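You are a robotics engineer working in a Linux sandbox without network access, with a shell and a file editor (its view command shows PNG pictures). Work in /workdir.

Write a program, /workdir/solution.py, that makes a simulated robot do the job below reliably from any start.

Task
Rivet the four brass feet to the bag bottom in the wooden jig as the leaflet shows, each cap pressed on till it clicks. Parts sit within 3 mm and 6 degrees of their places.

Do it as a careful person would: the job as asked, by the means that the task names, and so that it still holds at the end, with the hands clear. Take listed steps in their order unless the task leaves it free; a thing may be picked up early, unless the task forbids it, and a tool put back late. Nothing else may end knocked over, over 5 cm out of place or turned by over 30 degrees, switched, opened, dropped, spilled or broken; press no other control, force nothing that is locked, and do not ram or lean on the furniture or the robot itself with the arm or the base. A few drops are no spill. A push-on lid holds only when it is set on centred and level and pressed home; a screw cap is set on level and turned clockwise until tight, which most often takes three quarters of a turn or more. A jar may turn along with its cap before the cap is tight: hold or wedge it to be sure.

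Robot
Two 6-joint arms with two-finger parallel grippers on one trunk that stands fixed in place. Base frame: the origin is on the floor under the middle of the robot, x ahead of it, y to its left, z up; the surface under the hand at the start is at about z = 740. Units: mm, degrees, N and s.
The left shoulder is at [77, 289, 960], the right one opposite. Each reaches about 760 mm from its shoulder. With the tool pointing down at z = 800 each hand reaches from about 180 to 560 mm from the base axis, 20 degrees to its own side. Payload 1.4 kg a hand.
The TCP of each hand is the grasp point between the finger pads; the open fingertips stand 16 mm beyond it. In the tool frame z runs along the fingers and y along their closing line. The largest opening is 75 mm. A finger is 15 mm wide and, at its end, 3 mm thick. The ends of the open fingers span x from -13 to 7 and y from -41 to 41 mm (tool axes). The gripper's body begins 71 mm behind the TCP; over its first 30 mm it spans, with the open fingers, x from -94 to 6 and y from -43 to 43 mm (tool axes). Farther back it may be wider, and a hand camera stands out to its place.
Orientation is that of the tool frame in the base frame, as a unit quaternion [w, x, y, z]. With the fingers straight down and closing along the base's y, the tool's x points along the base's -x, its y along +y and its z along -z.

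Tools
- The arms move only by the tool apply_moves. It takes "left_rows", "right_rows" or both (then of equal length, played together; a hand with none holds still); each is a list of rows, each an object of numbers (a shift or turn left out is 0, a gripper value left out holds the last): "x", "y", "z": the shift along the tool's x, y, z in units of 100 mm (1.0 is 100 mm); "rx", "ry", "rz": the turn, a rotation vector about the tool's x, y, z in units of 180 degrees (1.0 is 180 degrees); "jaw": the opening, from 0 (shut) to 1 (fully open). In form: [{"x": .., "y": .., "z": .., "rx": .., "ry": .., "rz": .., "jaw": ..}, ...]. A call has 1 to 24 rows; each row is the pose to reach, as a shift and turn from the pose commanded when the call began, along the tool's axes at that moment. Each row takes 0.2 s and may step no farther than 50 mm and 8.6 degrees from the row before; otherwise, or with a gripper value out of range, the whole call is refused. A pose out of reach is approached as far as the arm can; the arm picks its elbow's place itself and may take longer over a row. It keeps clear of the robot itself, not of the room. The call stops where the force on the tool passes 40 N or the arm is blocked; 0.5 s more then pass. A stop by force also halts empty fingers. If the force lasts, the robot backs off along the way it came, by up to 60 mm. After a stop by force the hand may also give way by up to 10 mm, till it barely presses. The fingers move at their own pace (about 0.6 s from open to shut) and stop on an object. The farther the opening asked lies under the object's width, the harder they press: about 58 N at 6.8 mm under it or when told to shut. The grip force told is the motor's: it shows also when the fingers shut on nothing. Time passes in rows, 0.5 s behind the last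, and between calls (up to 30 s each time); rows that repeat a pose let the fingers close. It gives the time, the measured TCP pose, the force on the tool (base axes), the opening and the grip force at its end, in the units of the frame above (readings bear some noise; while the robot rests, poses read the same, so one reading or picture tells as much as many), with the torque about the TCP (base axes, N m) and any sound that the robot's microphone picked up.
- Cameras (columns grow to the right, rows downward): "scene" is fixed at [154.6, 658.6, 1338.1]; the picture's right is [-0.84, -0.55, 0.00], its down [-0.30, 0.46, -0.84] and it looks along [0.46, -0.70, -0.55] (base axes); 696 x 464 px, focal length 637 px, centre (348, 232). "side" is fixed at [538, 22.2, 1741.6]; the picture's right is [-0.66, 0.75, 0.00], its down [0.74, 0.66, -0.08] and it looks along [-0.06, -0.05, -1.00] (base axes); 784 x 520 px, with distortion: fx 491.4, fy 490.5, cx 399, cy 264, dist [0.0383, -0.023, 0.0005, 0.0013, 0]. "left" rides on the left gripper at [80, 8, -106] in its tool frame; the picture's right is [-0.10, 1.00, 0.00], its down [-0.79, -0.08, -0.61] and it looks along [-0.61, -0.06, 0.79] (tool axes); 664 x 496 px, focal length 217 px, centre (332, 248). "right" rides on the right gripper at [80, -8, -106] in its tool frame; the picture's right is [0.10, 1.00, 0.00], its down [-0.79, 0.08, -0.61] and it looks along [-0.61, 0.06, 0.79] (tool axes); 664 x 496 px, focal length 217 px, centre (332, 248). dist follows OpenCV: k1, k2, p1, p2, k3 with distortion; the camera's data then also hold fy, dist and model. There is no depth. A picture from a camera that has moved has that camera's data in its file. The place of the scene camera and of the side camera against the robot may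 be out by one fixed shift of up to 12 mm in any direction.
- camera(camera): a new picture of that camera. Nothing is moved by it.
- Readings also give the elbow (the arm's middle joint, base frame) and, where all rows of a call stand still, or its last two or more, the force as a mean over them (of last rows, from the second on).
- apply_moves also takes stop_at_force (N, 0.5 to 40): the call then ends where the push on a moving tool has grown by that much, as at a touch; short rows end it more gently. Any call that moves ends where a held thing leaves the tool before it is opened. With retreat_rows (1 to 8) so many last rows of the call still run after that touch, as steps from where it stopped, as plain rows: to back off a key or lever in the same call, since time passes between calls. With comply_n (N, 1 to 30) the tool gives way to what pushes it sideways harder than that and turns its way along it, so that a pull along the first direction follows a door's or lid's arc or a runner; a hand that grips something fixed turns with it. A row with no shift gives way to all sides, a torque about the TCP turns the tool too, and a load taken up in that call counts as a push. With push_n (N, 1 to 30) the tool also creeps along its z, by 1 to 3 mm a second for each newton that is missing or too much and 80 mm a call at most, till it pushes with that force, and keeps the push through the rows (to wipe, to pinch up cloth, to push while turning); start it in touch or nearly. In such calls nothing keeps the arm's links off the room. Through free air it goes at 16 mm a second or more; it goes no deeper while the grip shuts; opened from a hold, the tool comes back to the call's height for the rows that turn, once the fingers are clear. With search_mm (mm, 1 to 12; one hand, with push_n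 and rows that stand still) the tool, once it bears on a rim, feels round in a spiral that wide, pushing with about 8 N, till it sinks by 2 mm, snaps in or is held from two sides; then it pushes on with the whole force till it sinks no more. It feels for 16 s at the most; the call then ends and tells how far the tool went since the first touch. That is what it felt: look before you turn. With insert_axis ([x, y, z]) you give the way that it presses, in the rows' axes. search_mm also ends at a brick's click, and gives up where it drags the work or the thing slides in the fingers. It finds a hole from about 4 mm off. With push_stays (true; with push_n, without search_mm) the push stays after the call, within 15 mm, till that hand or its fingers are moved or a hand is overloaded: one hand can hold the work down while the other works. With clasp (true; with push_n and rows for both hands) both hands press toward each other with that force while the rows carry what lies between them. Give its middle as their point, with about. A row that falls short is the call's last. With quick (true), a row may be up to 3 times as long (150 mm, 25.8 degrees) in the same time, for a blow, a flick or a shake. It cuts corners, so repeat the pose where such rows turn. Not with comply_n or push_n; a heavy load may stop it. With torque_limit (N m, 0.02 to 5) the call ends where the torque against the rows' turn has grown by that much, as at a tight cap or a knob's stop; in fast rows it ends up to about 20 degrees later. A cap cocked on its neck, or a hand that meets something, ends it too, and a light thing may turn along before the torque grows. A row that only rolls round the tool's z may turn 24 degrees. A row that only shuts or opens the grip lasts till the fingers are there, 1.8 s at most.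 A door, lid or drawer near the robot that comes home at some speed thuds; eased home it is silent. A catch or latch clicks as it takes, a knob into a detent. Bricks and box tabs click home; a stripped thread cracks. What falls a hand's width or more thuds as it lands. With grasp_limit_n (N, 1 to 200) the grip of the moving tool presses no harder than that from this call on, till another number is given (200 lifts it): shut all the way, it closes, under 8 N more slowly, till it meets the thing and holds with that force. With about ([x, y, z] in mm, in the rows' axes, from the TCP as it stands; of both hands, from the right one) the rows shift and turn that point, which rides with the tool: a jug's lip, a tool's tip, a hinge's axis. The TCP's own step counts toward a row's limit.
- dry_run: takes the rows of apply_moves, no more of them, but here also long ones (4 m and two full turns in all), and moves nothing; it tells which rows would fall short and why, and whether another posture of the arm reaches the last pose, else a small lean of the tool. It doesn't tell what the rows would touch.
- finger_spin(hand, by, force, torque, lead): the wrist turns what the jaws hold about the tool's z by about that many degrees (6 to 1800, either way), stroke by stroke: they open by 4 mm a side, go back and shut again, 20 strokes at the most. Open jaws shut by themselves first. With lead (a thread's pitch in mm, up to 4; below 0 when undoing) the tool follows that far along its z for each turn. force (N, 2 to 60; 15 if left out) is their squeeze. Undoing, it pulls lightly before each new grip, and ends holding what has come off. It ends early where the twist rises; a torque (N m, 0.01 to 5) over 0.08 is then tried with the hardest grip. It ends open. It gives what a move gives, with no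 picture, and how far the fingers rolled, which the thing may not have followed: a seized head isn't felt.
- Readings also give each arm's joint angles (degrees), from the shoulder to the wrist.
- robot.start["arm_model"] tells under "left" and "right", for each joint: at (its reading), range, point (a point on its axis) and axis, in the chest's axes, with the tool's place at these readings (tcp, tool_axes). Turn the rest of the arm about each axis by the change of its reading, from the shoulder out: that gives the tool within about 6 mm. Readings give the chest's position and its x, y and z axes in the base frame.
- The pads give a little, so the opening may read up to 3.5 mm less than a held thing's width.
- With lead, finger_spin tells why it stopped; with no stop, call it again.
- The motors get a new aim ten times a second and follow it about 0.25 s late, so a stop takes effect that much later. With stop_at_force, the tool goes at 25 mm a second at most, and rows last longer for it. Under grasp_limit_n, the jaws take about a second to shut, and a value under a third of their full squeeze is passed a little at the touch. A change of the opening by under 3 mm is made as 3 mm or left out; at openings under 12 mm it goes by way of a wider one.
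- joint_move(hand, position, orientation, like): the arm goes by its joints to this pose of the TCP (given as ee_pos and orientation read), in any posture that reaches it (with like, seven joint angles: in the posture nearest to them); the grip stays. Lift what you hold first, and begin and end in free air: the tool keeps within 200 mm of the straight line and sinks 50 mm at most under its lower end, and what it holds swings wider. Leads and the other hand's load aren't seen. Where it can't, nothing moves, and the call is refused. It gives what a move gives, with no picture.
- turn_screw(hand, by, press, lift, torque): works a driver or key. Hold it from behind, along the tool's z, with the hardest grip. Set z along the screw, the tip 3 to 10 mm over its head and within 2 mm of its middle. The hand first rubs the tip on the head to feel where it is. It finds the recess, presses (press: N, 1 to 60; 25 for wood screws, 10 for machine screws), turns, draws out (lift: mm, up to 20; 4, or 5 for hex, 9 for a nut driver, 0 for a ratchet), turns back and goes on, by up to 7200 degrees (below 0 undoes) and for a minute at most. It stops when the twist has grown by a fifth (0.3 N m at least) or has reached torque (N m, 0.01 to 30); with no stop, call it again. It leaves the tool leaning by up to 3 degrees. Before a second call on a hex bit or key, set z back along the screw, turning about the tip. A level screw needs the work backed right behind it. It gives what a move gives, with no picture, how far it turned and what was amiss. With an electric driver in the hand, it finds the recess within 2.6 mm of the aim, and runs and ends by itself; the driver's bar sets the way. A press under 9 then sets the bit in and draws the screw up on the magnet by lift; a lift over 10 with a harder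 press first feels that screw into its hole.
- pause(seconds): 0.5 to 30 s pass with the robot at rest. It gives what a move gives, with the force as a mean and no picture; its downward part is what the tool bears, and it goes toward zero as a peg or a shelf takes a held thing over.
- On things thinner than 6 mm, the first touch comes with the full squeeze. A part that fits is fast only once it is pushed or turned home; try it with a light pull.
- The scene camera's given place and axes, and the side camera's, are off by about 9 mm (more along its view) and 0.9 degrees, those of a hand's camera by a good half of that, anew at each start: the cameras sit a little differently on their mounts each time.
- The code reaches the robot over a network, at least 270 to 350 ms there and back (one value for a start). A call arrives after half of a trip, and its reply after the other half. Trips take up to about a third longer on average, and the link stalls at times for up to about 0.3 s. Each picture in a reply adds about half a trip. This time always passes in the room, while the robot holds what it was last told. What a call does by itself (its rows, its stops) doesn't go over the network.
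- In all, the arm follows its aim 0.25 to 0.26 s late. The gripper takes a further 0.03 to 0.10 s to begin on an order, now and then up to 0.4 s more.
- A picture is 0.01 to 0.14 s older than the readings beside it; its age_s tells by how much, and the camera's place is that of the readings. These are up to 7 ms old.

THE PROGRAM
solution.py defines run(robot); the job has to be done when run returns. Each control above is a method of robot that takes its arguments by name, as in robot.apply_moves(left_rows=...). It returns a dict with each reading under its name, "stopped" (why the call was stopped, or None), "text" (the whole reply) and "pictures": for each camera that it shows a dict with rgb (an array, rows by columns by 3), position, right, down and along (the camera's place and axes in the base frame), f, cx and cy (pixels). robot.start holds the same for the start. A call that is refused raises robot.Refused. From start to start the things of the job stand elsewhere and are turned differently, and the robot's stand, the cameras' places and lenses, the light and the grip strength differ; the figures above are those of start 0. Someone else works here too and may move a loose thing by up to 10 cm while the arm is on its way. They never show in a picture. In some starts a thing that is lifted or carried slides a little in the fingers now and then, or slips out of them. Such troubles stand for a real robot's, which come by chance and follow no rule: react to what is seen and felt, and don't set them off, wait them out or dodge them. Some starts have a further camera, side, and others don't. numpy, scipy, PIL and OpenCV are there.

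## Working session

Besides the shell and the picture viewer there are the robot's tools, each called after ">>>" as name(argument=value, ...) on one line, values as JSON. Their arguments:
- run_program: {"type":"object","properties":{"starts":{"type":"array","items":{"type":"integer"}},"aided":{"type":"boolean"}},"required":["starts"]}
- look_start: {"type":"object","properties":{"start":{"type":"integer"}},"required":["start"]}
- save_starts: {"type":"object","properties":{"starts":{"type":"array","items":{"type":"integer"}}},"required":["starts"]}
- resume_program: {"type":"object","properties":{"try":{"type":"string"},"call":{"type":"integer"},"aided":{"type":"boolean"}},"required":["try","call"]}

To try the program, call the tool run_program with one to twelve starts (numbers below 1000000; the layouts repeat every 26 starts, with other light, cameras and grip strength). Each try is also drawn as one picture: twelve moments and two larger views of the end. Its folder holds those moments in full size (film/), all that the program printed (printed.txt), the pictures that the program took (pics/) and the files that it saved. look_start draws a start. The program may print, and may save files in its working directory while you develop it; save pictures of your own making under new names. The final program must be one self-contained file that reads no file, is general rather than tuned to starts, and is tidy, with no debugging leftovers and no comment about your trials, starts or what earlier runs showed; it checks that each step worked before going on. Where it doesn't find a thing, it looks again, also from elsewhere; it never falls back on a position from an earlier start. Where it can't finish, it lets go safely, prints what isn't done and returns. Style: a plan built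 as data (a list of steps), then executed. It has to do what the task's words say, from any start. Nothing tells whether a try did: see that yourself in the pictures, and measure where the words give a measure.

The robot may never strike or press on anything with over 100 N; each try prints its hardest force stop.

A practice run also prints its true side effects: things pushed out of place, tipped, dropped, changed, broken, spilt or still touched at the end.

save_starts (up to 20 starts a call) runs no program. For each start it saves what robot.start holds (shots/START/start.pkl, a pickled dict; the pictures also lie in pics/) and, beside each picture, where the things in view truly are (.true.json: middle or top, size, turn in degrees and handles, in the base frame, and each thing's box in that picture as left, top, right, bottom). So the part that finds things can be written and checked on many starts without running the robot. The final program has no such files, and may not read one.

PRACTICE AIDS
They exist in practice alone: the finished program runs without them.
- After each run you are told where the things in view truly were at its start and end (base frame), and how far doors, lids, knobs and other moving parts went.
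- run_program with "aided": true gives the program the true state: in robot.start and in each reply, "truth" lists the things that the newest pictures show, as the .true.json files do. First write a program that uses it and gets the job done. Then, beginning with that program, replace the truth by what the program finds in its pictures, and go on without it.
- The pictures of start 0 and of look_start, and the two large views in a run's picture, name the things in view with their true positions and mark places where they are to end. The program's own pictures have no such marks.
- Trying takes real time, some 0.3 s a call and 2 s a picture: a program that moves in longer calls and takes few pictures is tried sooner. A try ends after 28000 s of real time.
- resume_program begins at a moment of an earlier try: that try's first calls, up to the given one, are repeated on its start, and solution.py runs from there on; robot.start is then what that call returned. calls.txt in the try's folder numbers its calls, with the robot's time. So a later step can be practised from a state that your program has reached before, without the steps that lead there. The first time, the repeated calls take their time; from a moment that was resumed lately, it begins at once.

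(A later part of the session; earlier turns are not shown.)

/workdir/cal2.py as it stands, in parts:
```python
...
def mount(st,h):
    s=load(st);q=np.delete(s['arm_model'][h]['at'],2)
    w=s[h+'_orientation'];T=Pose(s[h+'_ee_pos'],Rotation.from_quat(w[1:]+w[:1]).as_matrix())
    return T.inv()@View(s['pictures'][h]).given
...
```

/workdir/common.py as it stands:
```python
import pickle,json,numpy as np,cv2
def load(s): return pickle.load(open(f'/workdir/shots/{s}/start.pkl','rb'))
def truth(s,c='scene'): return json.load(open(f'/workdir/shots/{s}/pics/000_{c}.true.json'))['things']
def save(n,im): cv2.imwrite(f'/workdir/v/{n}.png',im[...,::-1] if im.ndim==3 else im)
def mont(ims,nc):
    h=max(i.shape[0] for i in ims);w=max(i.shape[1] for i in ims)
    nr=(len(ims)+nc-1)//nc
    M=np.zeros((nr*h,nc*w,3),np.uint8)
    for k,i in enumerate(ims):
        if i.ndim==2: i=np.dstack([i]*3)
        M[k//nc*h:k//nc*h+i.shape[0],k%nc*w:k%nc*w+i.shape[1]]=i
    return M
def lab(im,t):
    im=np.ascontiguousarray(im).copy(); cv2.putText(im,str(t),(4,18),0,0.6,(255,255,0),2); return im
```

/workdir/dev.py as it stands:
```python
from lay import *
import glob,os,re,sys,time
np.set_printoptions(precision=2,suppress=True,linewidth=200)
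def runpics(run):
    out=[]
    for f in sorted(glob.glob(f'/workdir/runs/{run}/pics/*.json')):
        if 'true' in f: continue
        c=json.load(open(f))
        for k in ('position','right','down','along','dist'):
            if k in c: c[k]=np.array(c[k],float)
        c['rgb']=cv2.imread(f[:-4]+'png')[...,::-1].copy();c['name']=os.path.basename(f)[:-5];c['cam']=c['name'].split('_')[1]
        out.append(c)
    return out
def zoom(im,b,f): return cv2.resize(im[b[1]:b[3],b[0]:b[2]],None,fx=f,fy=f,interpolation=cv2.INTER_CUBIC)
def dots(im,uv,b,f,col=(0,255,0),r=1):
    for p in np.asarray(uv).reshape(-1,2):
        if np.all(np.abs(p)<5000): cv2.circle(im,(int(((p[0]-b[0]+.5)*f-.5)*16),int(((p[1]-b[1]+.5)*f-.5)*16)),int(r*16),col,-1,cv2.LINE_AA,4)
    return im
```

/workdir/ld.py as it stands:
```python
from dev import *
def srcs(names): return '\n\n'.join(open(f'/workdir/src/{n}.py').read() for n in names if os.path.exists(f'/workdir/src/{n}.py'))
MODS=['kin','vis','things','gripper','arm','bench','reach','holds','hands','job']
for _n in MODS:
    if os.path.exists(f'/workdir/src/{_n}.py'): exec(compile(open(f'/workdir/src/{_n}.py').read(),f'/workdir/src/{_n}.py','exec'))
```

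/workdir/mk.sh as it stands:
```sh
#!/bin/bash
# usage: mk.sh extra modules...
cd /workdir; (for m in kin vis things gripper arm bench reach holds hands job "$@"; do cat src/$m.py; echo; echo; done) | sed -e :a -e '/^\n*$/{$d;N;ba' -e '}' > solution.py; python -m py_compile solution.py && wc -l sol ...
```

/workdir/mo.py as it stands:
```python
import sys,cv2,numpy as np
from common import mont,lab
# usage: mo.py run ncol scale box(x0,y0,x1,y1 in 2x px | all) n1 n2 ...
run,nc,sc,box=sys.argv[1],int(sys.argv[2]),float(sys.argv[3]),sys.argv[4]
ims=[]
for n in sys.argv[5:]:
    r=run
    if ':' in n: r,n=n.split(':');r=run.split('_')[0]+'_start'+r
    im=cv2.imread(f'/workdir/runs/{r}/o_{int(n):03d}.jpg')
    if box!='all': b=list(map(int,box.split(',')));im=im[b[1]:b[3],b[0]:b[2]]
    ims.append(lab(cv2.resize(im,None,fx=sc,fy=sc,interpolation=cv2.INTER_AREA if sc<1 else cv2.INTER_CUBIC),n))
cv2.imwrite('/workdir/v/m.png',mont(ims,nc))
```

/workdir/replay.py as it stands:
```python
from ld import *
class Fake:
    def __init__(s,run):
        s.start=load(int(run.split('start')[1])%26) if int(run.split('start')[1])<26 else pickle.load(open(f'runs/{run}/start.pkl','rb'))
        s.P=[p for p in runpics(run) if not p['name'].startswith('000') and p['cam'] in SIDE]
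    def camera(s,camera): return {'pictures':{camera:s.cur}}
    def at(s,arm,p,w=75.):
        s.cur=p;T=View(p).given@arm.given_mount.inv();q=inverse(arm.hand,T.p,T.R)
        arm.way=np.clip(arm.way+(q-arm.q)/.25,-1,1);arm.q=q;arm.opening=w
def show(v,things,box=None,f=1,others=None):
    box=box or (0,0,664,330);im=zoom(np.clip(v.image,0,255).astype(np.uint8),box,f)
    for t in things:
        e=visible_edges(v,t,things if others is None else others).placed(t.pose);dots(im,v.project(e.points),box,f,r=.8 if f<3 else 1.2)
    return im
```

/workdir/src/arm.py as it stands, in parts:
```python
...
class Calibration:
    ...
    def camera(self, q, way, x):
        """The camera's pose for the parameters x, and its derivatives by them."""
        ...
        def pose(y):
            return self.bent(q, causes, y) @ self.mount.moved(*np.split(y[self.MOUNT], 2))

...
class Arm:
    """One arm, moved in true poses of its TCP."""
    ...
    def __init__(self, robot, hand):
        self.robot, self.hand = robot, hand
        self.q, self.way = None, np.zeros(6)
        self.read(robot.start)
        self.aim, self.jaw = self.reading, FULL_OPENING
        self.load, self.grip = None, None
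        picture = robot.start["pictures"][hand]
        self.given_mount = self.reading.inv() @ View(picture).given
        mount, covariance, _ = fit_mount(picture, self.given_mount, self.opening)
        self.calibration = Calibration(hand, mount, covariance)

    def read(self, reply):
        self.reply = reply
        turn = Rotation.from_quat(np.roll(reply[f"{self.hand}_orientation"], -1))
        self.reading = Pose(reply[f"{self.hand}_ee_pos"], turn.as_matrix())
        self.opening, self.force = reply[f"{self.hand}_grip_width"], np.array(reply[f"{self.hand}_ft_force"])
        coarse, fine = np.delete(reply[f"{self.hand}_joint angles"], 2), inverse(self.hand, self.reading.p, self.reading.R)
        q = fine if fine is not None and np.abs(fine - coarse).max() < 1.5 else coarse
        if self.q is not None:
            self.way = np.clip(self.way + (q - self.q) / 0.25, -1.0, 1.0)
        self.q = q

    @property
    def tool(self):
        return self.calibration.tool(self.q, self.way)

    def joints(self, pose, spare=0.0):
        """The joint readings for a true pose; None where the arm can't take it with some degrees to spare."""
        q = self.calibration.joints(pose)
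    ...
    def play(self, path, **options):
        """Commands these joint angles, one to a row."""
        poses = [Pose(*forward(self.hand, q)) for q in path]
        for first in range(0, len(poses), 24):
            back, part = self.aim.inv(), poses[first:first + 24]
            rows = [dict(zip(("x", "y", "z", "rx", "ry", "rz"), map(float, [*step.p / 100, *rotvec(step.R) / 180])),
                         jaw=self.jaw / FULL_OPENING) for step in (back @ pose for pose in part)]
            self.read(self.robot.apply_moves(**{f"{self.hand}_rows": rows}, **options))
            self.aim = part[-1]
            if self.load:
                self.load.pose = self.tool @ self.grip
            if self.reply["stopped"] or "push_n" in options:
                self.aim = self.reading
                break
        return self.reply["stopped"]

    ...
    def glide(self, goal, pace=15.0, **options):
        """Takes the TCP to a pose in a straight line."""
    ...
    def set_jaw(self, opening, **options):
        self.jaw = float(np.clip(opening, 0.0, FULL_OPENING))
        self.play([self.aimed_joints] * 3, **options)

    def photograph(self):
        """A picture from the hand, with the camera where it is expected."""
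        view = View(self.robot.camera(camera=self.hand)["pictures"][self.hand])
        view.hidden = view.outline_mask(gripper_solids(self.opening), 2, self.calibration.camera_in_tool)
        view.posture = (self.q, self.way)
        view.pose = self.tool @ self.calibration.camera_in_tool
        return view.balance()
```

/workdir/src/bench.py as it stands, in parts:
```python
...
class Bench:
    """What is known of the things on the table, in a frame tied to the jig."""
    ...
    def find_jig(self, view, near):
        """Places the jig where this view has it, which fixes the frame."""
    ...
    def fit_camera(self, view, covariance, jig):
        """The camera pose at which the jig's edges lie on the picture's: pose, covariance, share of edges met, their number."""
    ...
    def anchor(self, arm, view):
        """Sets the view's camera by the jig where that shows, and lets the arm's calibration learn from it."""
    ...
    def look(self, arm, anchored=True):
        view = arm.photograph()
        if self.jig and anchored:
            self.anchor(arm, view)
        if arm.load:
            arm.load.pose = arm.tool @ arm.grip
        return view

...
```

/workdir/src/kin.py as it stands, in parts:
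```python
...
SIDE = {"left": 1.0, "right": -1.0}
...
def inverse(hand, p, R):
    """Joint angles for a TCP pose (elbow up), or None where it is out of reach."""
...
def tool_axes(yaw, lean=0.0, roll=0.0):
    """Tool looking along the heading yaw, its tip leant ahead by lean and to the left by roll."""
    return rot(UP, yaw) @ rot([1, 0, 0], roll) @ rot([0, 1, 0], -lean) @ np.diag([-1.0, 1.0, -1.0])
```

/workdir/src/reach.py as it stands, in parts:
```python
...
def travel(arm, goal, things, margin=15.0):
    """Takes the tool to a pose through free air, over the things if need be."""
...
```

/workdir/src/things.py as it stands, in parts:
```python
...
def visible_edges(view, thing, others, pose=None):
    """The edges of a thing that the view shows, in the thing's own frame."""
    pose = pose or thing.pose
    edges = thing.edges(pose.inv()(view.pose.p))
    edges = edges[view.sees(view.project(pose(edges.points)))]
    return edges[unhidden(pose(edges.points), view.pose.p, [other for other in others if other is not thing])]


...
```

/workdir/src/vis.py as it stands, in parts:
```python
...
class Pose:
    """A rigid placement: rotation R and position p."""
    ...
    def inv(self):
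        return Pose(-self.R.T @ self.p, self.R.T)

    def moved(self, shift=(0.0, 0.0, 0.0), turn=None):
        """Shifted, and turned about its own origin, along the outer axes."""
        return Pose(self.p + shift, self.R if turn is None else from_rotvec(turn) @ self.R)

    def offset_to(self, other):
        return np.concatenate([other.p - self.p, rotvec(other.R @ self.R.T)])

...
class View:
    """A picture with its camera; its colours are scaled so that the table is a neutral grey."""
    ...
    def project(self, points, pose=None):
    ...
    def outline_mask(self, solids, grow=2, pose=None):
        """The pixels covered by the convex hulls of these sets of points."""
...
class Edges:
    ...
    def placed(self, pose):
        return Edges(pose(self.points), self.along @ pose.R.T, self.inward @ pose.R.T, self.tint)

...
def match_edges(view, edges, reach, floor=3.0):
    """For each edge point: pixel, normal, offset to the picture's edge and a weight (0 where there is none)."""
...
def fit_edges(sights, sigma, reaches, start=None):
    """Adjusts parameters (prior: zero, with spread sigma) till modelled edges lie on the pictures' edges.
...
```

View /workdir/v/m1.png

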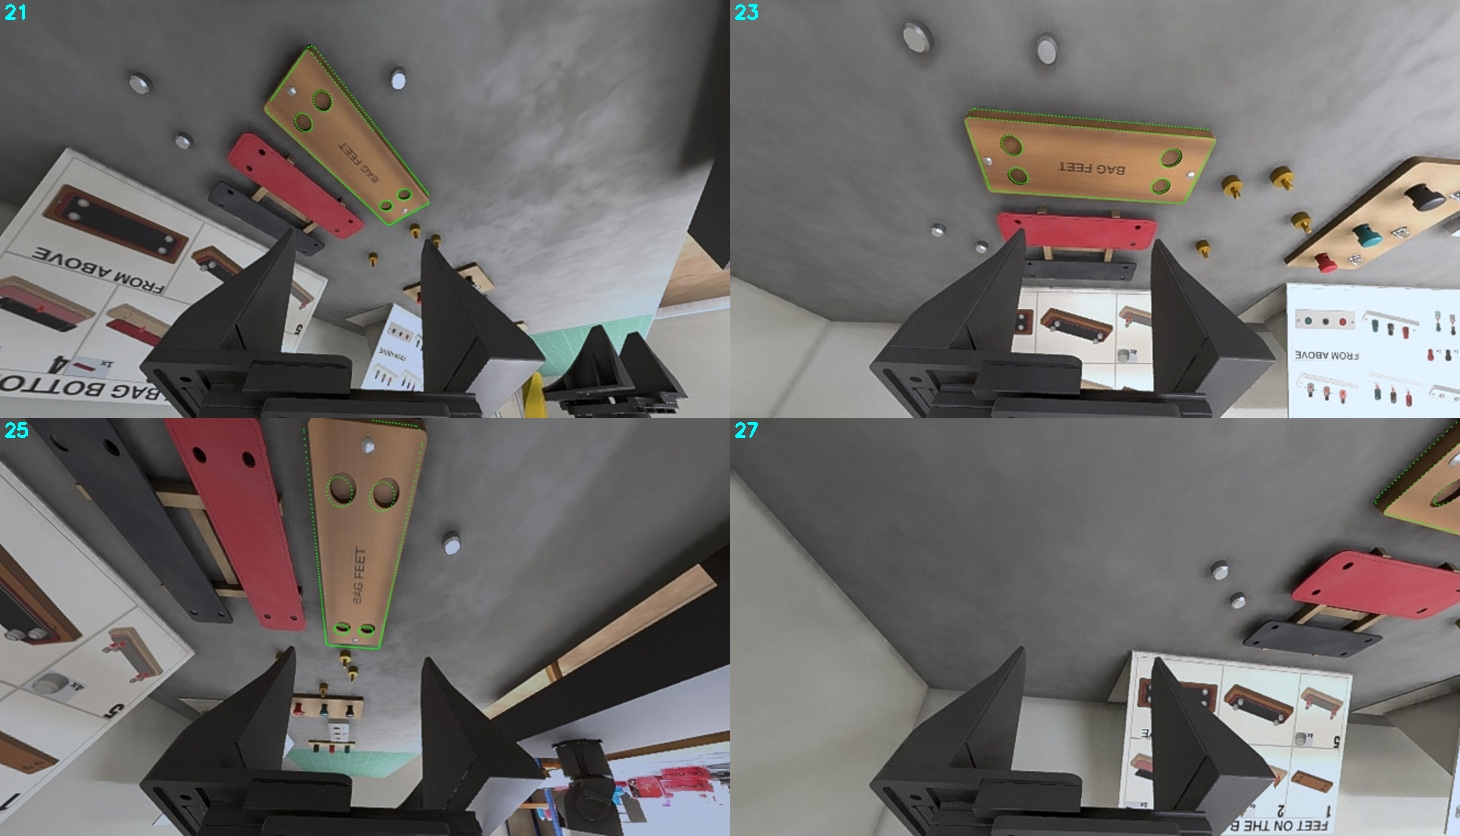

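View /workdir/v/m.png

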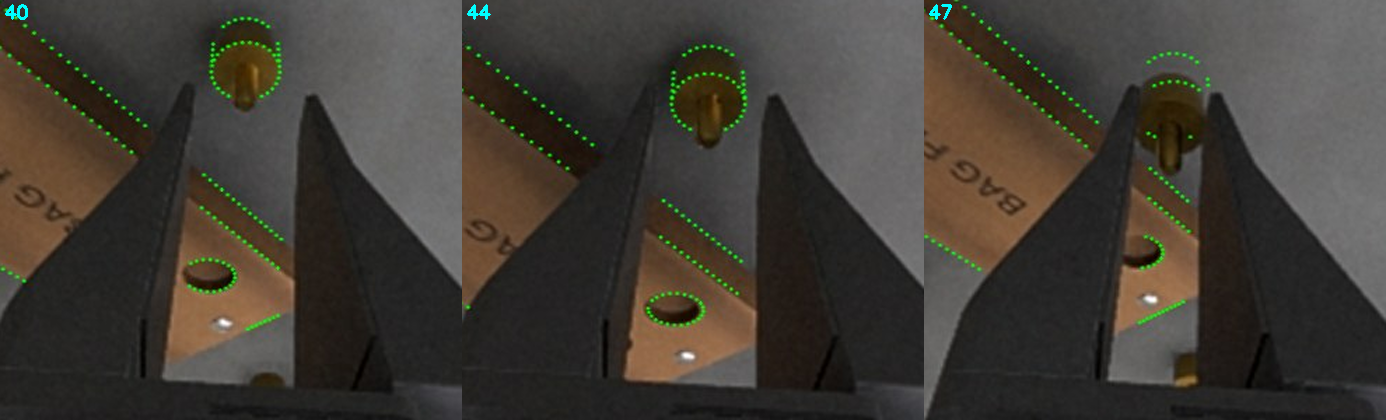

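```bash
cd /workdir; cat > t19.py <<'E'
from ld import *
for run in ('008_start13','008_start4'):
    V=pickle.load(open(f'runs/{run}/views.pkl','rb'));P=[p for p in runpics(run) if not p['name'].startswith('000')]
    for v,p in list(zip(V,P))[-9:]:
        g=View(p).given;print(v['n'],p['name'],g.p,v['p']-g.p,p.get('age_s'))
E
python t19.py; head -c 600 runs/008_start13/pics/0*_right.json | tail -20; sed -n 36,48p runs/008_start13/calls.txt
```

```text
28 036_right [ 429.9 -267.7  978. ] [11.56 -2.72  2.99] 0.043
30 039_right [ 257.7 -263.4 1032.1] [14.62 -7.19  4.8 ] 0.021
32 041_right [277.8 -33.4 996. ] [10.92 -9.26  3.95] 0.052
34 044_right [ 444.3 -125.   919.9] [ 7.73 -5.53  2.12] 0.043
36 046_right [355.6 -88.3 909.8] [ 7.91 -9.11  3.64] 0.038
38 049_right [ 321.1 -115.9  928. ] [10.5  -9.98  4.2 ] 0.044
40 051_right [ 320.6 -114.3  883.3] [ 10.92 -10.22   4.5 ] 0.042
44 056_right [ 320.8 -114.7  868.6] [ 10.57 -10.22   4.79] 0.022
47 060_right [ 321.8 -115.4  895.5] [10.35 -9.49  4.58] 0.033
18 023_left [355.9 107.8 915.4] [ 6.04 -2.92 -1.32] 0.048
21 027_right [ 333.   -52.  1027.1] [-3.36 16.38  8.63] 0.054
23 030_right [312.3  70.5 973.2] [ 3.78  4.48 -0.25] 0.052
25 033_right [464.4 -94.  962.8] [-7.09  5.81  5.93] 0.052
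27 035_right [ 429.9 -279.2  972.6] [1.1  5.56 8.36] 0.034
29 038_right [ 270.1 -277.  1031.9] [-2.6   4.77  3.22] 0.025
31 040_right [ 289.4  -51.  1002.8] [-1.56  8.5  -2.28] 0.05
33 043_right [456.5 -21.6 909.6] [1.81 0.99 5.01] 0.032
35 045_right [353.1  21.7 904.9] [4.41 3.92 0.06] 0.047
==> runs/008_start13/pics/034_right.json <==
{"position": [412.1, -224.4, 968.4], "right": [-0.9819, 0.1704, -0.0818], "down": [0.0067, 0.4643, 0.8857], "along": [0.1889, 0.8692, -0.457], "f": 217.0, "cx": 332.0, "cy": 248.0, "age_s": 0.032}
==> runs/008_start13/pics/036_right.json <==
{"position": [429.9, -267.7, 978.0], "right": [-0.1543, 0.9856, -0.0696], "down": [0.41, 0.128, 0.9031], "along": [0.899, 0.1108, -0.4239], "f": 217.0, "cx": 332.0, "cy": 248.0, "age_s": 0.043}
==> runs/008_start13/pics/039_right.json <==
{"position": [257.7, -263.4, 1032.1], "right": [-0.2509, 0.9678, -0.0238], "down": [0.7484, 0.2095, 0.6293], "along": [0.614, 0.1401, -0.7768], "f": 217.0, "cx": 332.0, "cy": 248.0, "age_s": 0.021}
==> runs/008_start13/pics/041_right.json <==
{"position": [277.8, -33.4, 996.0], "right": [-0.8146, 0.58, -0.012], "down": [0.4383, 0.6288, 0.6423], "along": [0.3801, 0.5179, -0.7664], "f": 217.0, "cx": 332.0, "cy": 248.0, "age_s": 0.052}
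==> runs/008_start13/pics/044_right.json <==
{"position": [444.3, -125.0, 919.9], "right": [-0.4664, 0.8805, -0.0848], "down": [0.2761, 0.236, 0.9318], "along": [0.8404, 0.4112, -0.3531], "f": 217.0, "cx": 332.0, "cy": 248.0, "age_s": 0.043}
==> runs/008_start13/pics/046_right.json <==
{"position": [355.6, -88.3, 909.8], "right": [-0.3466, 0.9363, -0.0558], "down": [0.4659, 0.2235, 0.8562], "along": [0.8141, 0.2708, -0.5137], "f": 217.0, "cx": 332.0, "cy": 248.0, "age_s": 0.038}
==> runs/008_start13/pics/049_right.json <==
{"position": [321.1, -115.9, 928.0], "right": [-0.7771, 0.6286, -0.033], "down": [0.4364, 0.5758, 0.6913], "along": [0.4536, 0.5228, -0.7218], "f": 217.0, "cx": 332.0, "cy": 248.0, "age_s": 0.044}
==> runs/008_start13/pics/051_right.json <==
{"position": [320.6, -114.3, 883.3], "right": [-0.7819, 0.6226, -0.0294], "down": [0.4331, 0.5767, 0.6928], "along": [0.4483, 0.529, -0.7206], "f": 217.0, "cx": 332.0, "cy": 248.0, "age_s": 0.042}
==> runs/008_start13/pics/056_right.json <==
{"position": [320.8, -114.7, 868.6], "right": [-0.7764, 0.6293, -0.0339], "down": [0.4347, 0.5738, 0.6941], "along": [0.4562, 0.5241, -0.7191], "f": 217.0, "cx": 332.0, "cy": 248.0, "age_s": 0.022}
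==> runs/008_start13/pics/060_right.json <==
{"position": [321.8, -115.4, 895.5], "right": [-0.7804, 0.6244, -0.0331], "down": [0.4334, 0.5784, 0.691], "along": [0.4507, 0.5249, -0.7221], "f": 217.0, "cx": 332.0, "cy": 248.0, "age_s": 0.033}36 75.1 s camera
37 85.2 s apply_moves
38 85.5 s camera
39 88.2 s apply_moves
40 88.6 s camera
41 90.3 s apply_moves
42 91.5 s apply_moves
43 93.0 s apply_moves
44 93.3 s camera
45 95.5 s apply_moves
46 97.3 s apply_moves
47 97.8 s camera
```

```bash
cd /workdir; python mo.py 008_start4 1 2.2 400,170,920,400 23
```

```text
(no output)
```

View /workdir/v/m.png

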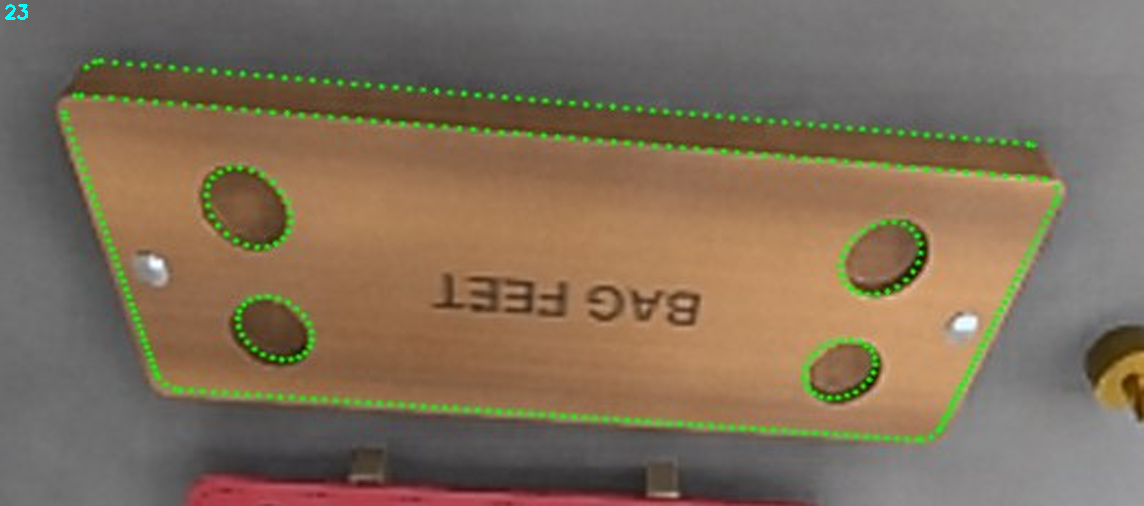

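```bash
cd /workdir; cat > src/probe3.py <<'E'
np.set_printoptions(precision=2,suppress=True,linewidth=200)
def run(robot):
    f=open('log.txt','w');a=Arm(robot,'left')
    def rep(t): print('%-10s t%.1f'%(t,a.reply['t']),'p-aim',a.reading.p-a.aim.p,'q-aim',a.q-a.aimed_joints,'F',a.force,file=f)
    def pic():
        g=View(robot.camera(camera='left')['pictures']['left']).given@a.given_mount.inv();print('   pic-read',a.reading.offset_to(g),file=f)
    P=Pose((450,200,850),tool_axes(-15,15))
    travel(a,P,[]);rep('travel');pic()
    for k in range(3): a.read(robot.pause(seconds=0.5));rep('pause')
    a.read(robot.pause(seconds=5));rep('pause5')
    for d in ((0,0,-10),(0,0,10),(10,0,0),(0,10,0)):
        P=P.moved(d);a.glide(P,5.0);rep('glide%s'%(d,));print('   err',P.offset_to(a.tool),file=f);pic()
        for k in range(2): a.read(robot.pause(seconds=0.5));rep('pause')
        for k in range(2): a.play([a.aimed_joints]*3);rep('still')
        a.set_jaw(20);rep('jaw');a.set_jaw(40);rep('jaw')
        a.read(robot.pause(seconds=5));rep('pause5')
    print(a.reply['text'],file=f)
E
./mk.sh probe3
```

```text
1424 solution.py
```

>>> run_program(starts=[13], aided=true)

```text
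start 13: the program ran to its end; ended at 83 s after 42 calls; force stops 0; side effects: none; picture: runs/009_start13/film.png
truly, at the start (base frame, mm): red bottom panel middle [553.0, -132.0, 755.0], turned -92.0 degrees; bottom stiffener middle [639.0, -135.0, 756.0], turned -92.0 degrees; brass bag foot middle [380.0, -52.0, 754.0], turned 69.0 degrees; brass bag foot middle [491.0, 99.0, 754.0], turned -55.0 degrees; brass bag foot middle [500.0, 179.0, 754.0], turned 21.0 degrees; brass bag foot middle [431.0, 72.0, 754.0], turned -128.0 degrees; rivet cap middle [268.0, -41.0, 746.0], turned -16.0 degrees; rivet cap middle [365.0, -190.0, 746.0], turned 51.0 degrees; rivet cap middle [622.0, -260.0, 746.0], turned 162.0 degrees; rivet cap middle [313.0, -121.0, 746.0], turned -116.0 degrees; cord lock spring middle [460.0, 343.0, 755.0], turned -90.0 degrees; black cord lock plunger middle [460.0, 287.0, 763.0], turned -90.0 degrees; cord lock spring middle [520.0, 343.0, 755.0], turned -90.0 degrees; teal cord lock plunger middle [520.0, 287.0, 763.0], turned -90.0 degrees; spring block middle [520.0, 315.0, 746.0], turned -90.0 degrees; panel rest middle [597.0, -133.0, 747.0], turned -92.0 degrees
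truly, at the end (base frame, mm): red bottom panel middle [553.0, -132.0, 755.0], turned -92.0 degrees; bottom stiffener middle [639.0, -135.0, 756.0], turned -92.0 degrees; brass bag foot middle [380.0, -52.0, 754.0], turned 69.0 degrees; brass bag foot middle [491.0, 99.0, 754.0], turned -55.0 degrees; brass bag foot middle [500.0, 179.0, 754.0], turned 21.0 degrees; brass bag foot middle [431.0, 72.0, 754.0], turned -128.0 degrees; rivet cap middle [268.0, -41.0, 746.0], turned -16.0 degrees; rivet cap middle [365.0, -190.0, 746.0], turned 51.0 degrees; rivet cap middle [622.0, -260.0, 746.0], turned 162.0 degrees; rivet cap middle [313.0, -121.0, 746.0], turned -116.0 degrees; black cord lock plunger middle [460.0, 287.0, 763.0], turned -90.0 degrees; teal cord lock plunger middle [520.0, 287.0, 763.0], turned -90.0 degrees; spring block middle [520.0, 315.0, 746.0], turned -90.0 degrees; cord lock spring middle [460.0, 343.0, 755.0], turned -90.0 degrees; red cord lock plunger middle [580.0, 287.0, 763.0], turned -90.0 degrees; cord lock spring middle [520.0, 343.0, 755.0], turned -90.0 degrees
```

```bash
cd /workdir; cut -c1-200 runs/009_start13/log.txt
```

```text
travel     t3.6 p-aim [-1.16  0.64  2.55] q-aim [-0.08 -0.48  0.12  0.36 -0.06  0.05] F [-0.1 -0.6  0.4]
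   pic-read [-0.07 -0.04  0.14  0.05 -0.05 -0.08]
pause      t5.5 p-aim [-1.16  0.64  2.55] q-aim [-0.08 -0.48  0.12  0.36 -0.06  0.05] F [-0.2  0.6  0.3]
pause      t6.8 p-aim [-1.16  0.64  2.55] q-aim [-0.08 -0.48  0.12  0.36 -0.06  0.05] F [-0.8  0.5  0. ]
pause      t8.2 p-aim [-1.16  0.64  2.55] q-aim [-0.08 -0.48  0.12  0.36 -0.06  0.05] F [-0.1  0.8  0.9]
pause5     t14.1 p-aim [-1.16  0.64  2.45] q-aim [-0.08 -0.47  0.13  0.34 -0.06  0.05] F [-0.5 -0.3 -0.6]
glide(0, 0, -10) t15.6 p-aim [0.52 0.03 2.75] q-aim [-0.08 -0.51  0.16 -0.07 -0.13  0.05] F [ 1.2  0.  -0.1]
   err [-0.84  0.53 -0.45  0.04 -0.09 -0.13]
   pic-read [-0.33 -0.04  0.25  0.05  0.07  0.07]
pause      t17.5 p-aim [0.42 0.03 2.65] q-aim [-0.08 -0.52  0.2  -0.1  -0.12  0.05] F [ 0.8 -0.7  0.6]
pause      t18.9 p-aim [0.42 0.03 2.65] q-aim [-0.08 -0.43  0.04  0.07 -0.14  0.05] F [ 0.5  0.5 -0.1]
still      t20.4 p-aim [0.32 0.13 2.65] q-aim [-0.09 -0.45  0.08  0.06 -0.14  0.04] F [0.6 0.2 0. ]
still      t21.8 p-aim [0.32 0.13 2.55] q-aim [-0.09 -0.44  0.09  0.04 -0.14  0.04] F [ 0.2 -0.3  0.1]
jaw        t23.7 p-aim [-0.48  0.73  1.45] q-aim [-0.15 -0.43  0.33 -0.11 -0.18 -0.13] F [ 1.  -0.5  1.4]
jaw        t25.4 p-aim [-0.28  0.53  1.45] q-aim [-0.13 -0.38  0.26 -0.08 -0.18 -0.11] F [0.8 0.1 0. ]
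pause5     t31.2 p-aim [-0.38  0.63  1.35] q-aim [-0.14 -0.39  0.31 -0.11 -0.18 -0.12] F [-0.4 -0.5  0.7]
glide(0, 0, 10) t33.1 p-aim [-1.17  0.34 -3.88] q-aim [-0.    0.52  0.11 -0.11 -0.02 -0.12] F [ 1.5 -0.6  0. ]
   err [ 0.04 -0.43 -0.66  0.17  0.12  0.  ]
   pic-read [-0.22 -0.06  0.6   0.02  0.02  0.02]
pause      t35.0 p-aim [-1.17  0.34 -3.78] q-aim [-0.    0.51  0.1  -0.09 -0.02 -0.12] F [-0.1 -0.4 -0.5]
pause      t36.3 p-aim [-1.07  0.34 -3.78] q-aim [-0.    0.53  0.06 -0.08 -0.02 -0.12] F [ 0.3  0.7 -0.1]
still      t37.9 p-aim [-1.07  0.24 -3.68] q-aim [ 0.01  0.53  0.05 -0.06 -0.02 -0.11] F [-0.4  0.5  0.3]
still      t39.4 p-aim [-0.97  0.24 -3.68] q-aim [ 0.01  0.54  0.02 -0.05 -0.02 -0.11] F [ 0.5 -0.5  0.1]
jaw        t41.0 p-aim [-0.87  0.14 -3.48] q-aim [ 0.02  0.46  0.11 -0.17 -0.   -0.1 ] F [-0.1 -0.4 -0.1]
jaw        t42.7 p-aim [-0.77  0.34 -3.38] q-aim [-0.01  0.46  0.08 -0.14 -0.01 -0.13] F [ 1.1 -0.6 -0.7]
pause5     t48.5 p-aim [-0.87  0.34 -3.28] q-aim [-0.01  0.43  0.1  -0.13 -0.01 -0.13] F [ 0.8 -0.2 -0.1]
glide(10, 0, 0) t50.0 p-aim [-1.42 -0.2   0.06] q-aim [ 0.16 -0.34  0.53 -0.27  0.26  0.16] F [-2.3 -0.2  0.3]
   err [-1.1   0.54 -0.76  0.16  0.14 -0.02]
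   pic-read [-0.19 -0.49  0.28  0.03 -0.02  0.  ]
pause      t51.9 p-aim [-1.42 -0.2   0.26] q-aim [ 0.16 -0.35  0.51 -0.23  0.26  0.16] F [-1.   0.8  0. ]
pause      t53.3 p-aim [-1.32 -0.2   0.26] q-aim [ 0.16 -0.33  0.48 -0.21  0.26  0.16] F [-1.   0.1 -0.1]
still      t54.8 p-aim [-1.32 -0.2   0.26] q-aim [ 0.16 -0.33  0.48 -0.21  0.26  0.16] F [-2.  -0.4  0.1]
still      t56.3 p-aim [-1.22 -0.2   0.26] q-aim [ 0.16 -0.31  0.44 -0.2   0.26  0.15] F [-0.5 -0.3 -0.7]
jaw        t58.0 p-aim [-1.22 -0.4   0.36] q-aim [ 0.19 -0.31  0.42 -0.18  0.27  0.18] F [-0.7  0.4 -0.4]
jaw        t59.7 p-aim [-1.02  0.1  -0.24] q-aim [-0.04 -0.28  0.52 -0.35 -0.11  0.12] F [-0.2  0.  -0.3]
pause5     t65.6 p-aim [-1.02  0.2  -0.24] q-aim [-0.05 -0.28  0.52 -0.35 -0.11  0.1 ] F [-0.2 -1.2 -0.1]
glide(0, 10, 0) t67.1 p-aim [-0.63 -0.84 -2.77] q-aim [ 0.18  0.6  -0.31  0.24  0.2   0.39] F [ 0.4  0.4 -0.3]
   err [-2.8   1.23 -2.18  0.44  0.79  0.24]
   pic-read [-0.23 -0.03  0.25 -0.   -0.05 -0.08]
pause      t69.0 p-aim [-0.63 -0.84 -2.77] q-aim [ 0.18  0.6  -0.31  0.24  0.2   0.39] F [-0.3  0.2 -0.2]
pause      t70.4 p-aim [-0.63 -0.84 -2.67] q-aim [ 0.18  0.59 -0.32  0.26  0.2   0.39] F [ 0.7 -0.4  0.6]
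still      t71.9 p-aim [-0.53 -0.84 -2.67] q-aim [ 0.17  0.61 -0.35  0.27  0.2   0.38] F [-0.1 -0.3  0.2]
still      t73.4 p-aim [-0.53 -0.84 -2.67] q-aim [ 0.17  0.61 -0.35  0.27  0.2   0.38] F [ 0.4 -0.3 -0.2]
jaw        t75.1 p-aim [-1.03 -1.04 -2.27] q-aim [ 0.24  0.2   0.23 -0.24  0.23  0.33] F [1.6 0.1 0.1]
jaw        t76.8 p-aim [-1.13 -0.44 -1.27] q-aim [ 0.15  0.26 -0.13  0.29  0.19  0.25] F [ 0.1  0.2 -0.3]
pause5     t82.7 p-aim [-1.03 -0.34 -1.17] q-aim [ 0.13  0.27 -0.16  0.32  0.19  0.23] F [0.3 0.9 0.1]
t: 82.7
left_ee_pos: [454.9, 212.2, 842.0]
left_orientation: [0.115, 0.128, 0.985, -0.015]
left_ft_force: [0.3, 0.9, 0.1]
left_mean force: [-0.23, -0.01, -0.11]
left_moment: [0.0, -0.01, -0.02]
left_grip_width: 39.8
left_grip_force: 0.2
left_joint angles: [12.6, 32.0, 0.0, 94.7, 40.1, 89.5, -2.1]
left_elbow: [216.0, 265.1, 1183.9]
right_ee_pos: [291.2, -164.1, 988.9]
right_orientation: [-0.001, 0.001, 1.0, 0.002]
right_ft_force: [0.0, 0.7, 0.3]
right_mean force: [-0.07, 0.03, 0.03]
right_moment: [-0.01, -0.04, -0.03]
right_grip_width: 75.0
right_grip_force: 0.0
right_joint angles: [26.2, 7.5, 0.0, 94.6, 77.9, 89.8, 26.3]
right_elbow: [109.0, -275.9, 1222.1]
chest position: [0.0, 0.0, 960.0]
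chest axes: [[1.0, 0.0, 0.0], [0.0, 1.0, 0.0], [0.0, 0.0, 1.0]]
```

```bash
cd /workdir; python - <<'E'
def sub(f,a,b):
    s=open(f).read(); assert a in s,(f,a); open(f,'w').write(s.replace(a,b,1))
f='/workdir/src/arm.py'
sub(f,'''        self.reading = Pose(reply[f"{self.hand}_ee_pos"], turn.as_matrix())
        self.opening, self.force = reply[f"{self.hand}_grip_width"], np.array(reply[f"{self.hand}_ft_force"])
        coarse, fine = np.delete(reply[f"{self.hand}_joint angles"], 2), inverse(self.hand, self.reading.p, self.reading.R)
        q = fine if fine is not None and np.abs(fine - coarse).max() < 1.5 else coarse
        if self.q is not None:
            self.way = np.clip(self.way + (q - self.q) / 0.25, -1.0, 1.0)
        self.q = q
''','''        self.opening, self.force = reply[f"{self.hand}_grip_width"], np.array(reply[f"{self.hand}_ft_force"])
        self.track(Pose(reply[f"{self.hand}_ee_pos"], turn.as_matrix()), np.delete(reply[f"{self.hand}_joint angles"], 2))

    def track(self, reading, coarse):
        """Takes the joint angles from a reading of the TCP, which is finer than theirs."""
        fine = inverse(self.hand, reading.p, reading.R)
        q = fine if fine is not None and np.abs(fine - coarse).max() < 3.0 else coarse
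        if self.q is not None:
            self.way = np.clip(self.way + (q - self.q) / 0.25, -1.0, 1.0)
        self.reading, self.q = reading, q
        if self.load:
            self.load.pose = self.tool @ self.grip
''')
sub(f,'''        self.q, self.way = None, np.zeros(6)
''','''        self.q, self.way = None, np.zeros(6)
        self.load, self.grip = None, None
''')
sub(f,'''        self.load, self.grip = None, None
        picture''','''        picture''')
sub(f,'''            if self.load:
                self.load.pose = self.tool @ self.grip
            if self.reply''','''            if self.reply''')
sub(f,'''        view.hidden = view.outline_mask(gripper''','''        self.track(view.given @ self.given_mount.inv(), self.q)
        view.hidden = view.outline_mask(gripper''')
E
cat > t20.py <<'E'
from replay import *
run=sys.argv[1]
F=Fake(run);arms={h:Arm(F,h) for h in SIDE};b=Bench();V={h:[] for h in SIDE}
of=Bench.fit_camera
def fc(s,v,*a):
    r=of(s,v,*a);print('  ',v.pose.offset_to(r[0]),'%.2f'%r[2],r[3],end=' ');s.last=r;return r
Bench.fit_camera=fc
for k,p in enumerate(F.P[:17]):
    a=arms[p['cam']];F.at(a,p);v=b.look(a)
    if not b.jig: b.find_jig(v,np.array([480,30,755.]));b.anchor(a,v)
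    print(p['name'],'post',v.pose.offset_to(b.last[0]));V[p['cam']].append(v)
for h in SIDE:
    c=arms[h].calibration;print(h,c.mount.p,arms[h].given_mount.offset_to(c.mount),np.sqrt(np.diag(c.prior)[30:36]));print(c.x.reshape(7,6))
E
OMP_NUM_THREADS=1 python t20.py 008_start4 | tail -26;  OMP_NUM_THREADS=1 python t20.py 007_start4 | tail -24
```

```text
   [ 0.28  0.29 -0.31  0.09 -0.03  0.07] 0.90 131 021_left post [ 0.05  0.06 -0.06  0.   -0.    0.01]
   [-1.18  0.62  0.49 -0.   -0.11  0.11] 0.95 382 023_left post [-0.14  0.07  0.13 -0.    0.    0.01]
   [-4.49 10.41  1.71 -2.14 -0.19 -1.11] 0.91 340 027_right post [-0.  0.  0. -0. -0. -0.]
   [ 0.44 -6.79 -5.7   1.3  -0.09  0.08] 0.87 382 030_right post [ 0.08  0.01 -0.1   0.01 -0.   -0.01]
   [-0.13 -1.98 -0.8   0.54 -0.91 -0.07] 0.66 279 033_right post [-0.13 -1.98 -0.8   0.54 -0.91 -0.07]
   [-4.3  -0.32 -0.06  0.06  0.05  0.03] 0.98 88 035_right post [-0.02  0.01  0.01  0.    0.    0.  ]
   [-2.98 -3.2  -0.82  1.1  -0.24 -0.18] 0.91 329 038_right post [-0.03  0.    0.02  0.01  0.   -0.  ]
   [-0.41 -0.25 -0.46  0.07  0.09 -0.07] 0.89 344 040_right post [-0.07  0.01 -0.05  0.    0.01 -0.  ]
   [ 1.66 -0.81  0.2  -0.24 -0.24 -0.22] 0.80 153 043_right post [ 1.66 -0.81  0.2  -0.24 -0.24 -0.22]
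   [ 1.26  0.81 -1.36 -0.05  0.21  0.  ] 0.83 349 045_right post [ 0.16  0.1  -0.24 -0.    0.    0.01]
left [  76.7     8.99 -100.58] [-2.29  1.76  5.29 -0.1   0.17  0.05] [0.54 0.94 0.94 0.28 0.32 0.34]
[[ 1.71  0.57 -0.01 -0.31  1.2   1.89]
 [ 0.    0.01 -0.02  0.66  0.89  0.  ]
 [-0.05  0.    0.    0.01  0.01  0.01]
 [ 0.1   0.   -0.2   0.    0.    0.  ]
 [-0.03 -0.01  0.    0.02  0.02  0.02]
 [-0.04  0.21 -0.45  0.1   0.08  0.02]
 [ 7.64  8.6   2.56  0.   -0.56  0.  ]]
right [  72.62   -4.97 -105.42] [-7.78  3.58  0.45 -0.34 -0.07  0.16] [0.51 0.95 0.81 0.27 0.29 0.33]
[[ -1.59   0.59  -0.64   0.01  -0.38  -0.53]
 [  0.     0.08   0.02   0.45   0.8    0.  ]
 [ -0.07   0.     0.    -0.02  -0.02  -0.01]
 [  0.07   0.    -0.04   0.     0.     0.  ]
 [ -0.     0.03   0.01  -0.02  -0.    -0.01]
 [ -0.17  -0.65   0.08  -0.23   0.08  -0.15]
 [-11.     8.2   -0.96  -0.16  -1.96   0.  ]]
   [-0.1   0.78 -0.17  0.07 -0.02  0.03] 0.96 106 026_left post [ 0.03  0.07 -0.03  0.01 -0.    0.  ]
   [-0.3  -0.11  0.1   0.   -0.06 -0.01] 0.88 174 028_left post [-0.03 -0.01  0.04  0.   -0.   -0.  ]
   [-0.35  0.59 -0.12  0.05  0.03  0.06] 0.90 143 031_left post [-0.03  0.08 -0.04  0.01  0.    0.  ]
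   [-0.07 -0.23  0.16 -0.03  0.03 -0.01] 0.90 160 033_left post [-0.02 -0.05  0.04 -0.    0.    0.  ]
   [ 0.04 -0.31  0.03 -0.03 -0.03 -0.02] 0.83 90 036_left post [ 0.   -0.06  0.   -0.   -0.   -0.  ]
   [-0.05  0.72  0.51  0.06 -0.04  0.1 ] 0.88 372 038_left post [-0.03  0.2   0.2   0.01 -0.01  0.01]
   [ 0.12 -0.04 -0.08 -0.06 -0.    0.01] 0.85 179 041_left post [ 0.02 -0.04 -0.04 -0.01 -0.    0.  ]
   [-0.36  0.43  0.11 -0.01  0.03  0.07] 0.93 383 044_left post [-0.1   0.12  0.05 -0.    0.    0.01]
left [  76.7     8.99 -100.58] [-2.29  1.76  5.29 -0.1   0.17  0.05] [0.54 0.94 0.94 0.28 0.32 0.34]
[[ 1.78  0.43  0.44 -0.88  1.24  1.89]
 [ 0.    0.01  0.02  0.55  0.83  0.  ]
 [-0.06  0.    0.    0.01  0.01 -0.  ]
 [ 0.16  0.   -0.33  0.    0.    0.  ]
 [-0.03 -0.    0.01  0.02  0.01  0.01]
 [-0.05  0.05 -0.7   0.03  0.14 -0.02]
 [ 8.41 10.41  2.96 -0.2  -0.56  0.  ]]
right [  72.62   -4.97 -105.42] [-7.78  3.58  0.45 -0.34 -0.07  0.16] [0.51 0.95 0.81 0.27 0.29 0.33]
[[ 0.    0.    0.    0.    0.    0.  ]
 [ 0.    0.    0.    0.6   0.7   0.  ]
 [-0.07  0.    0.    0.    0.    0.  ]
 [ 0.    0.   -0.3   0.    0.    0.  ]
 [ 0.    0.    0.    0.    0.    0.  ]
 [ 0.    0.    0.    0.    0.    0.  ]
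 [ 0.    0.    0.    0.   -1.    0.  ]]
```

```bash
cd /workdir; cat > t21.py <<'E'
from replay import *
run=sys.argv[1]
F=Fake(run);arms={h:Arm(F,h) for h in SIDE};b=Bench();ims=[]
for k,p in enumerate(F.P[:17]):
    a=arms[p['cam']];F.at(a,p);v=b.look(a)
    if not b.jig: b.find_jig(v,np.array([480,30,755.]));b.anchor(a,v)
    if p['cam']=='right':
        p0=v.pose;out=[]
        for fs in (0.98,0.99,1,1.01,1.02):
            v.f=np.array([p['f']]*2)*fs;v.pose=p0
            for _ in range(2):
                r=b.fit_camera(v,np.diag([5,5,5,2,2,2.])**2*.04,b.jig) if 0 else None
                base=v.pose
                def sights(x):
                    v.pose=base.moved(x[:3],x[3:]);e=visible_edges(v,b.jig,[]).placed(b.jig.pose)
                    return [(v,e,lambda y:v.project(e.points,base.moved(y[:3],y[3:])))]
                x,c,sh=fit_edges(sights,[10,10,10,3,3,3.],(6,4,3,2,2));v.pose=base.moved(x[:3],x[3:])
            e=visible_edges(v,b.jig,[]).placed(b.jig.pose);uv,n,off,w=match_edges(v,e,2)
            out.append('%.2f/%.2f'%(sh,np.sqrt(np.mean(np.minimum(off[w>0]**2,1)))))
            if fs==1: d=p0.offset_to(v.pose);ims.append(show(v,[b.jig],f=2))
        print(p['name'],p['f'],out,d)
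save('m',mont([ims[1][100:450,350:1000],ims[2][0:450,400:1050]],2))
E
OMP_NUM_THREADS=1 python t21.py 008_start4; cat runs/008_start4/pics/030_right.json
```

```text
027_right 217.0 ['0.93/0.49', '0.93/0.50', '0.94/0.48', '0.94/0.48', '0.94/0.47'] [13.99 -8.18 -7.9   2.06  2.11  0.61]
030_right 217.0 ['0.95/0.44', '0.96/0.43', '0.96/0.42', '0.97/0.42', '0.97/0.42'] [ 8.52 -4.37 -2.1   0.85  1.59  0.25]
033_right 217.0 ['0.85/0.57', '0.86/0.55', '0.88/0.53', '0.97/0.49', '0.98/0.46'] [ 5.89 -3.6  -9.35  1.76  0.36  0.01]
035_right 217.0 ['0.97/0.25', '0.97/0.25', '0.97/0.25', '0.98/0.25', '0.98/0.26'] [ 3.48 -6.51 -7.14  1.63  0.35  0.46]
038_right 217.0 ['0.96/0.35', '0.96/0.35', '0.96/0.36', '0.95/0.37', '0.95/0.38'] [-6.8   0.06  3.85 -0.29 -0.34 -0.56]
040_right 217.0 ['0.95/0.43', '0.95/0.42', '0.97/0.41', '0.96/0.41', '0.96/0.41'] [10.24 -0.63 -0.91  0.51  1.86  0.  ]
043_right 217.0 ['0.90/0.43', '0.90/0.42', '0.91/0.41', '0.91/0.40', '0.93/0.39'] [ 4.68  5.    1.35 -1.33  0.66 -0.19]
045_right 217.0 ['0.95/0.48', '0.94/0.46', '0.92/0.48', '0.92/0.49', '0.89/0.51'] [ 4.01 -2.64 -2.29  0.75  0.92  0.36]
{"position": [312.3, 70.5, 973.2], "right": [-0.074, 0.9972, 0.0041], "down": [0.5502, 0.0374, 0.8342], "along": [0.8317, 0.064, -0.5514], "f": 217.0, "cx": 332.0, "cy": 248.0, "age_s": 0.052}
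```

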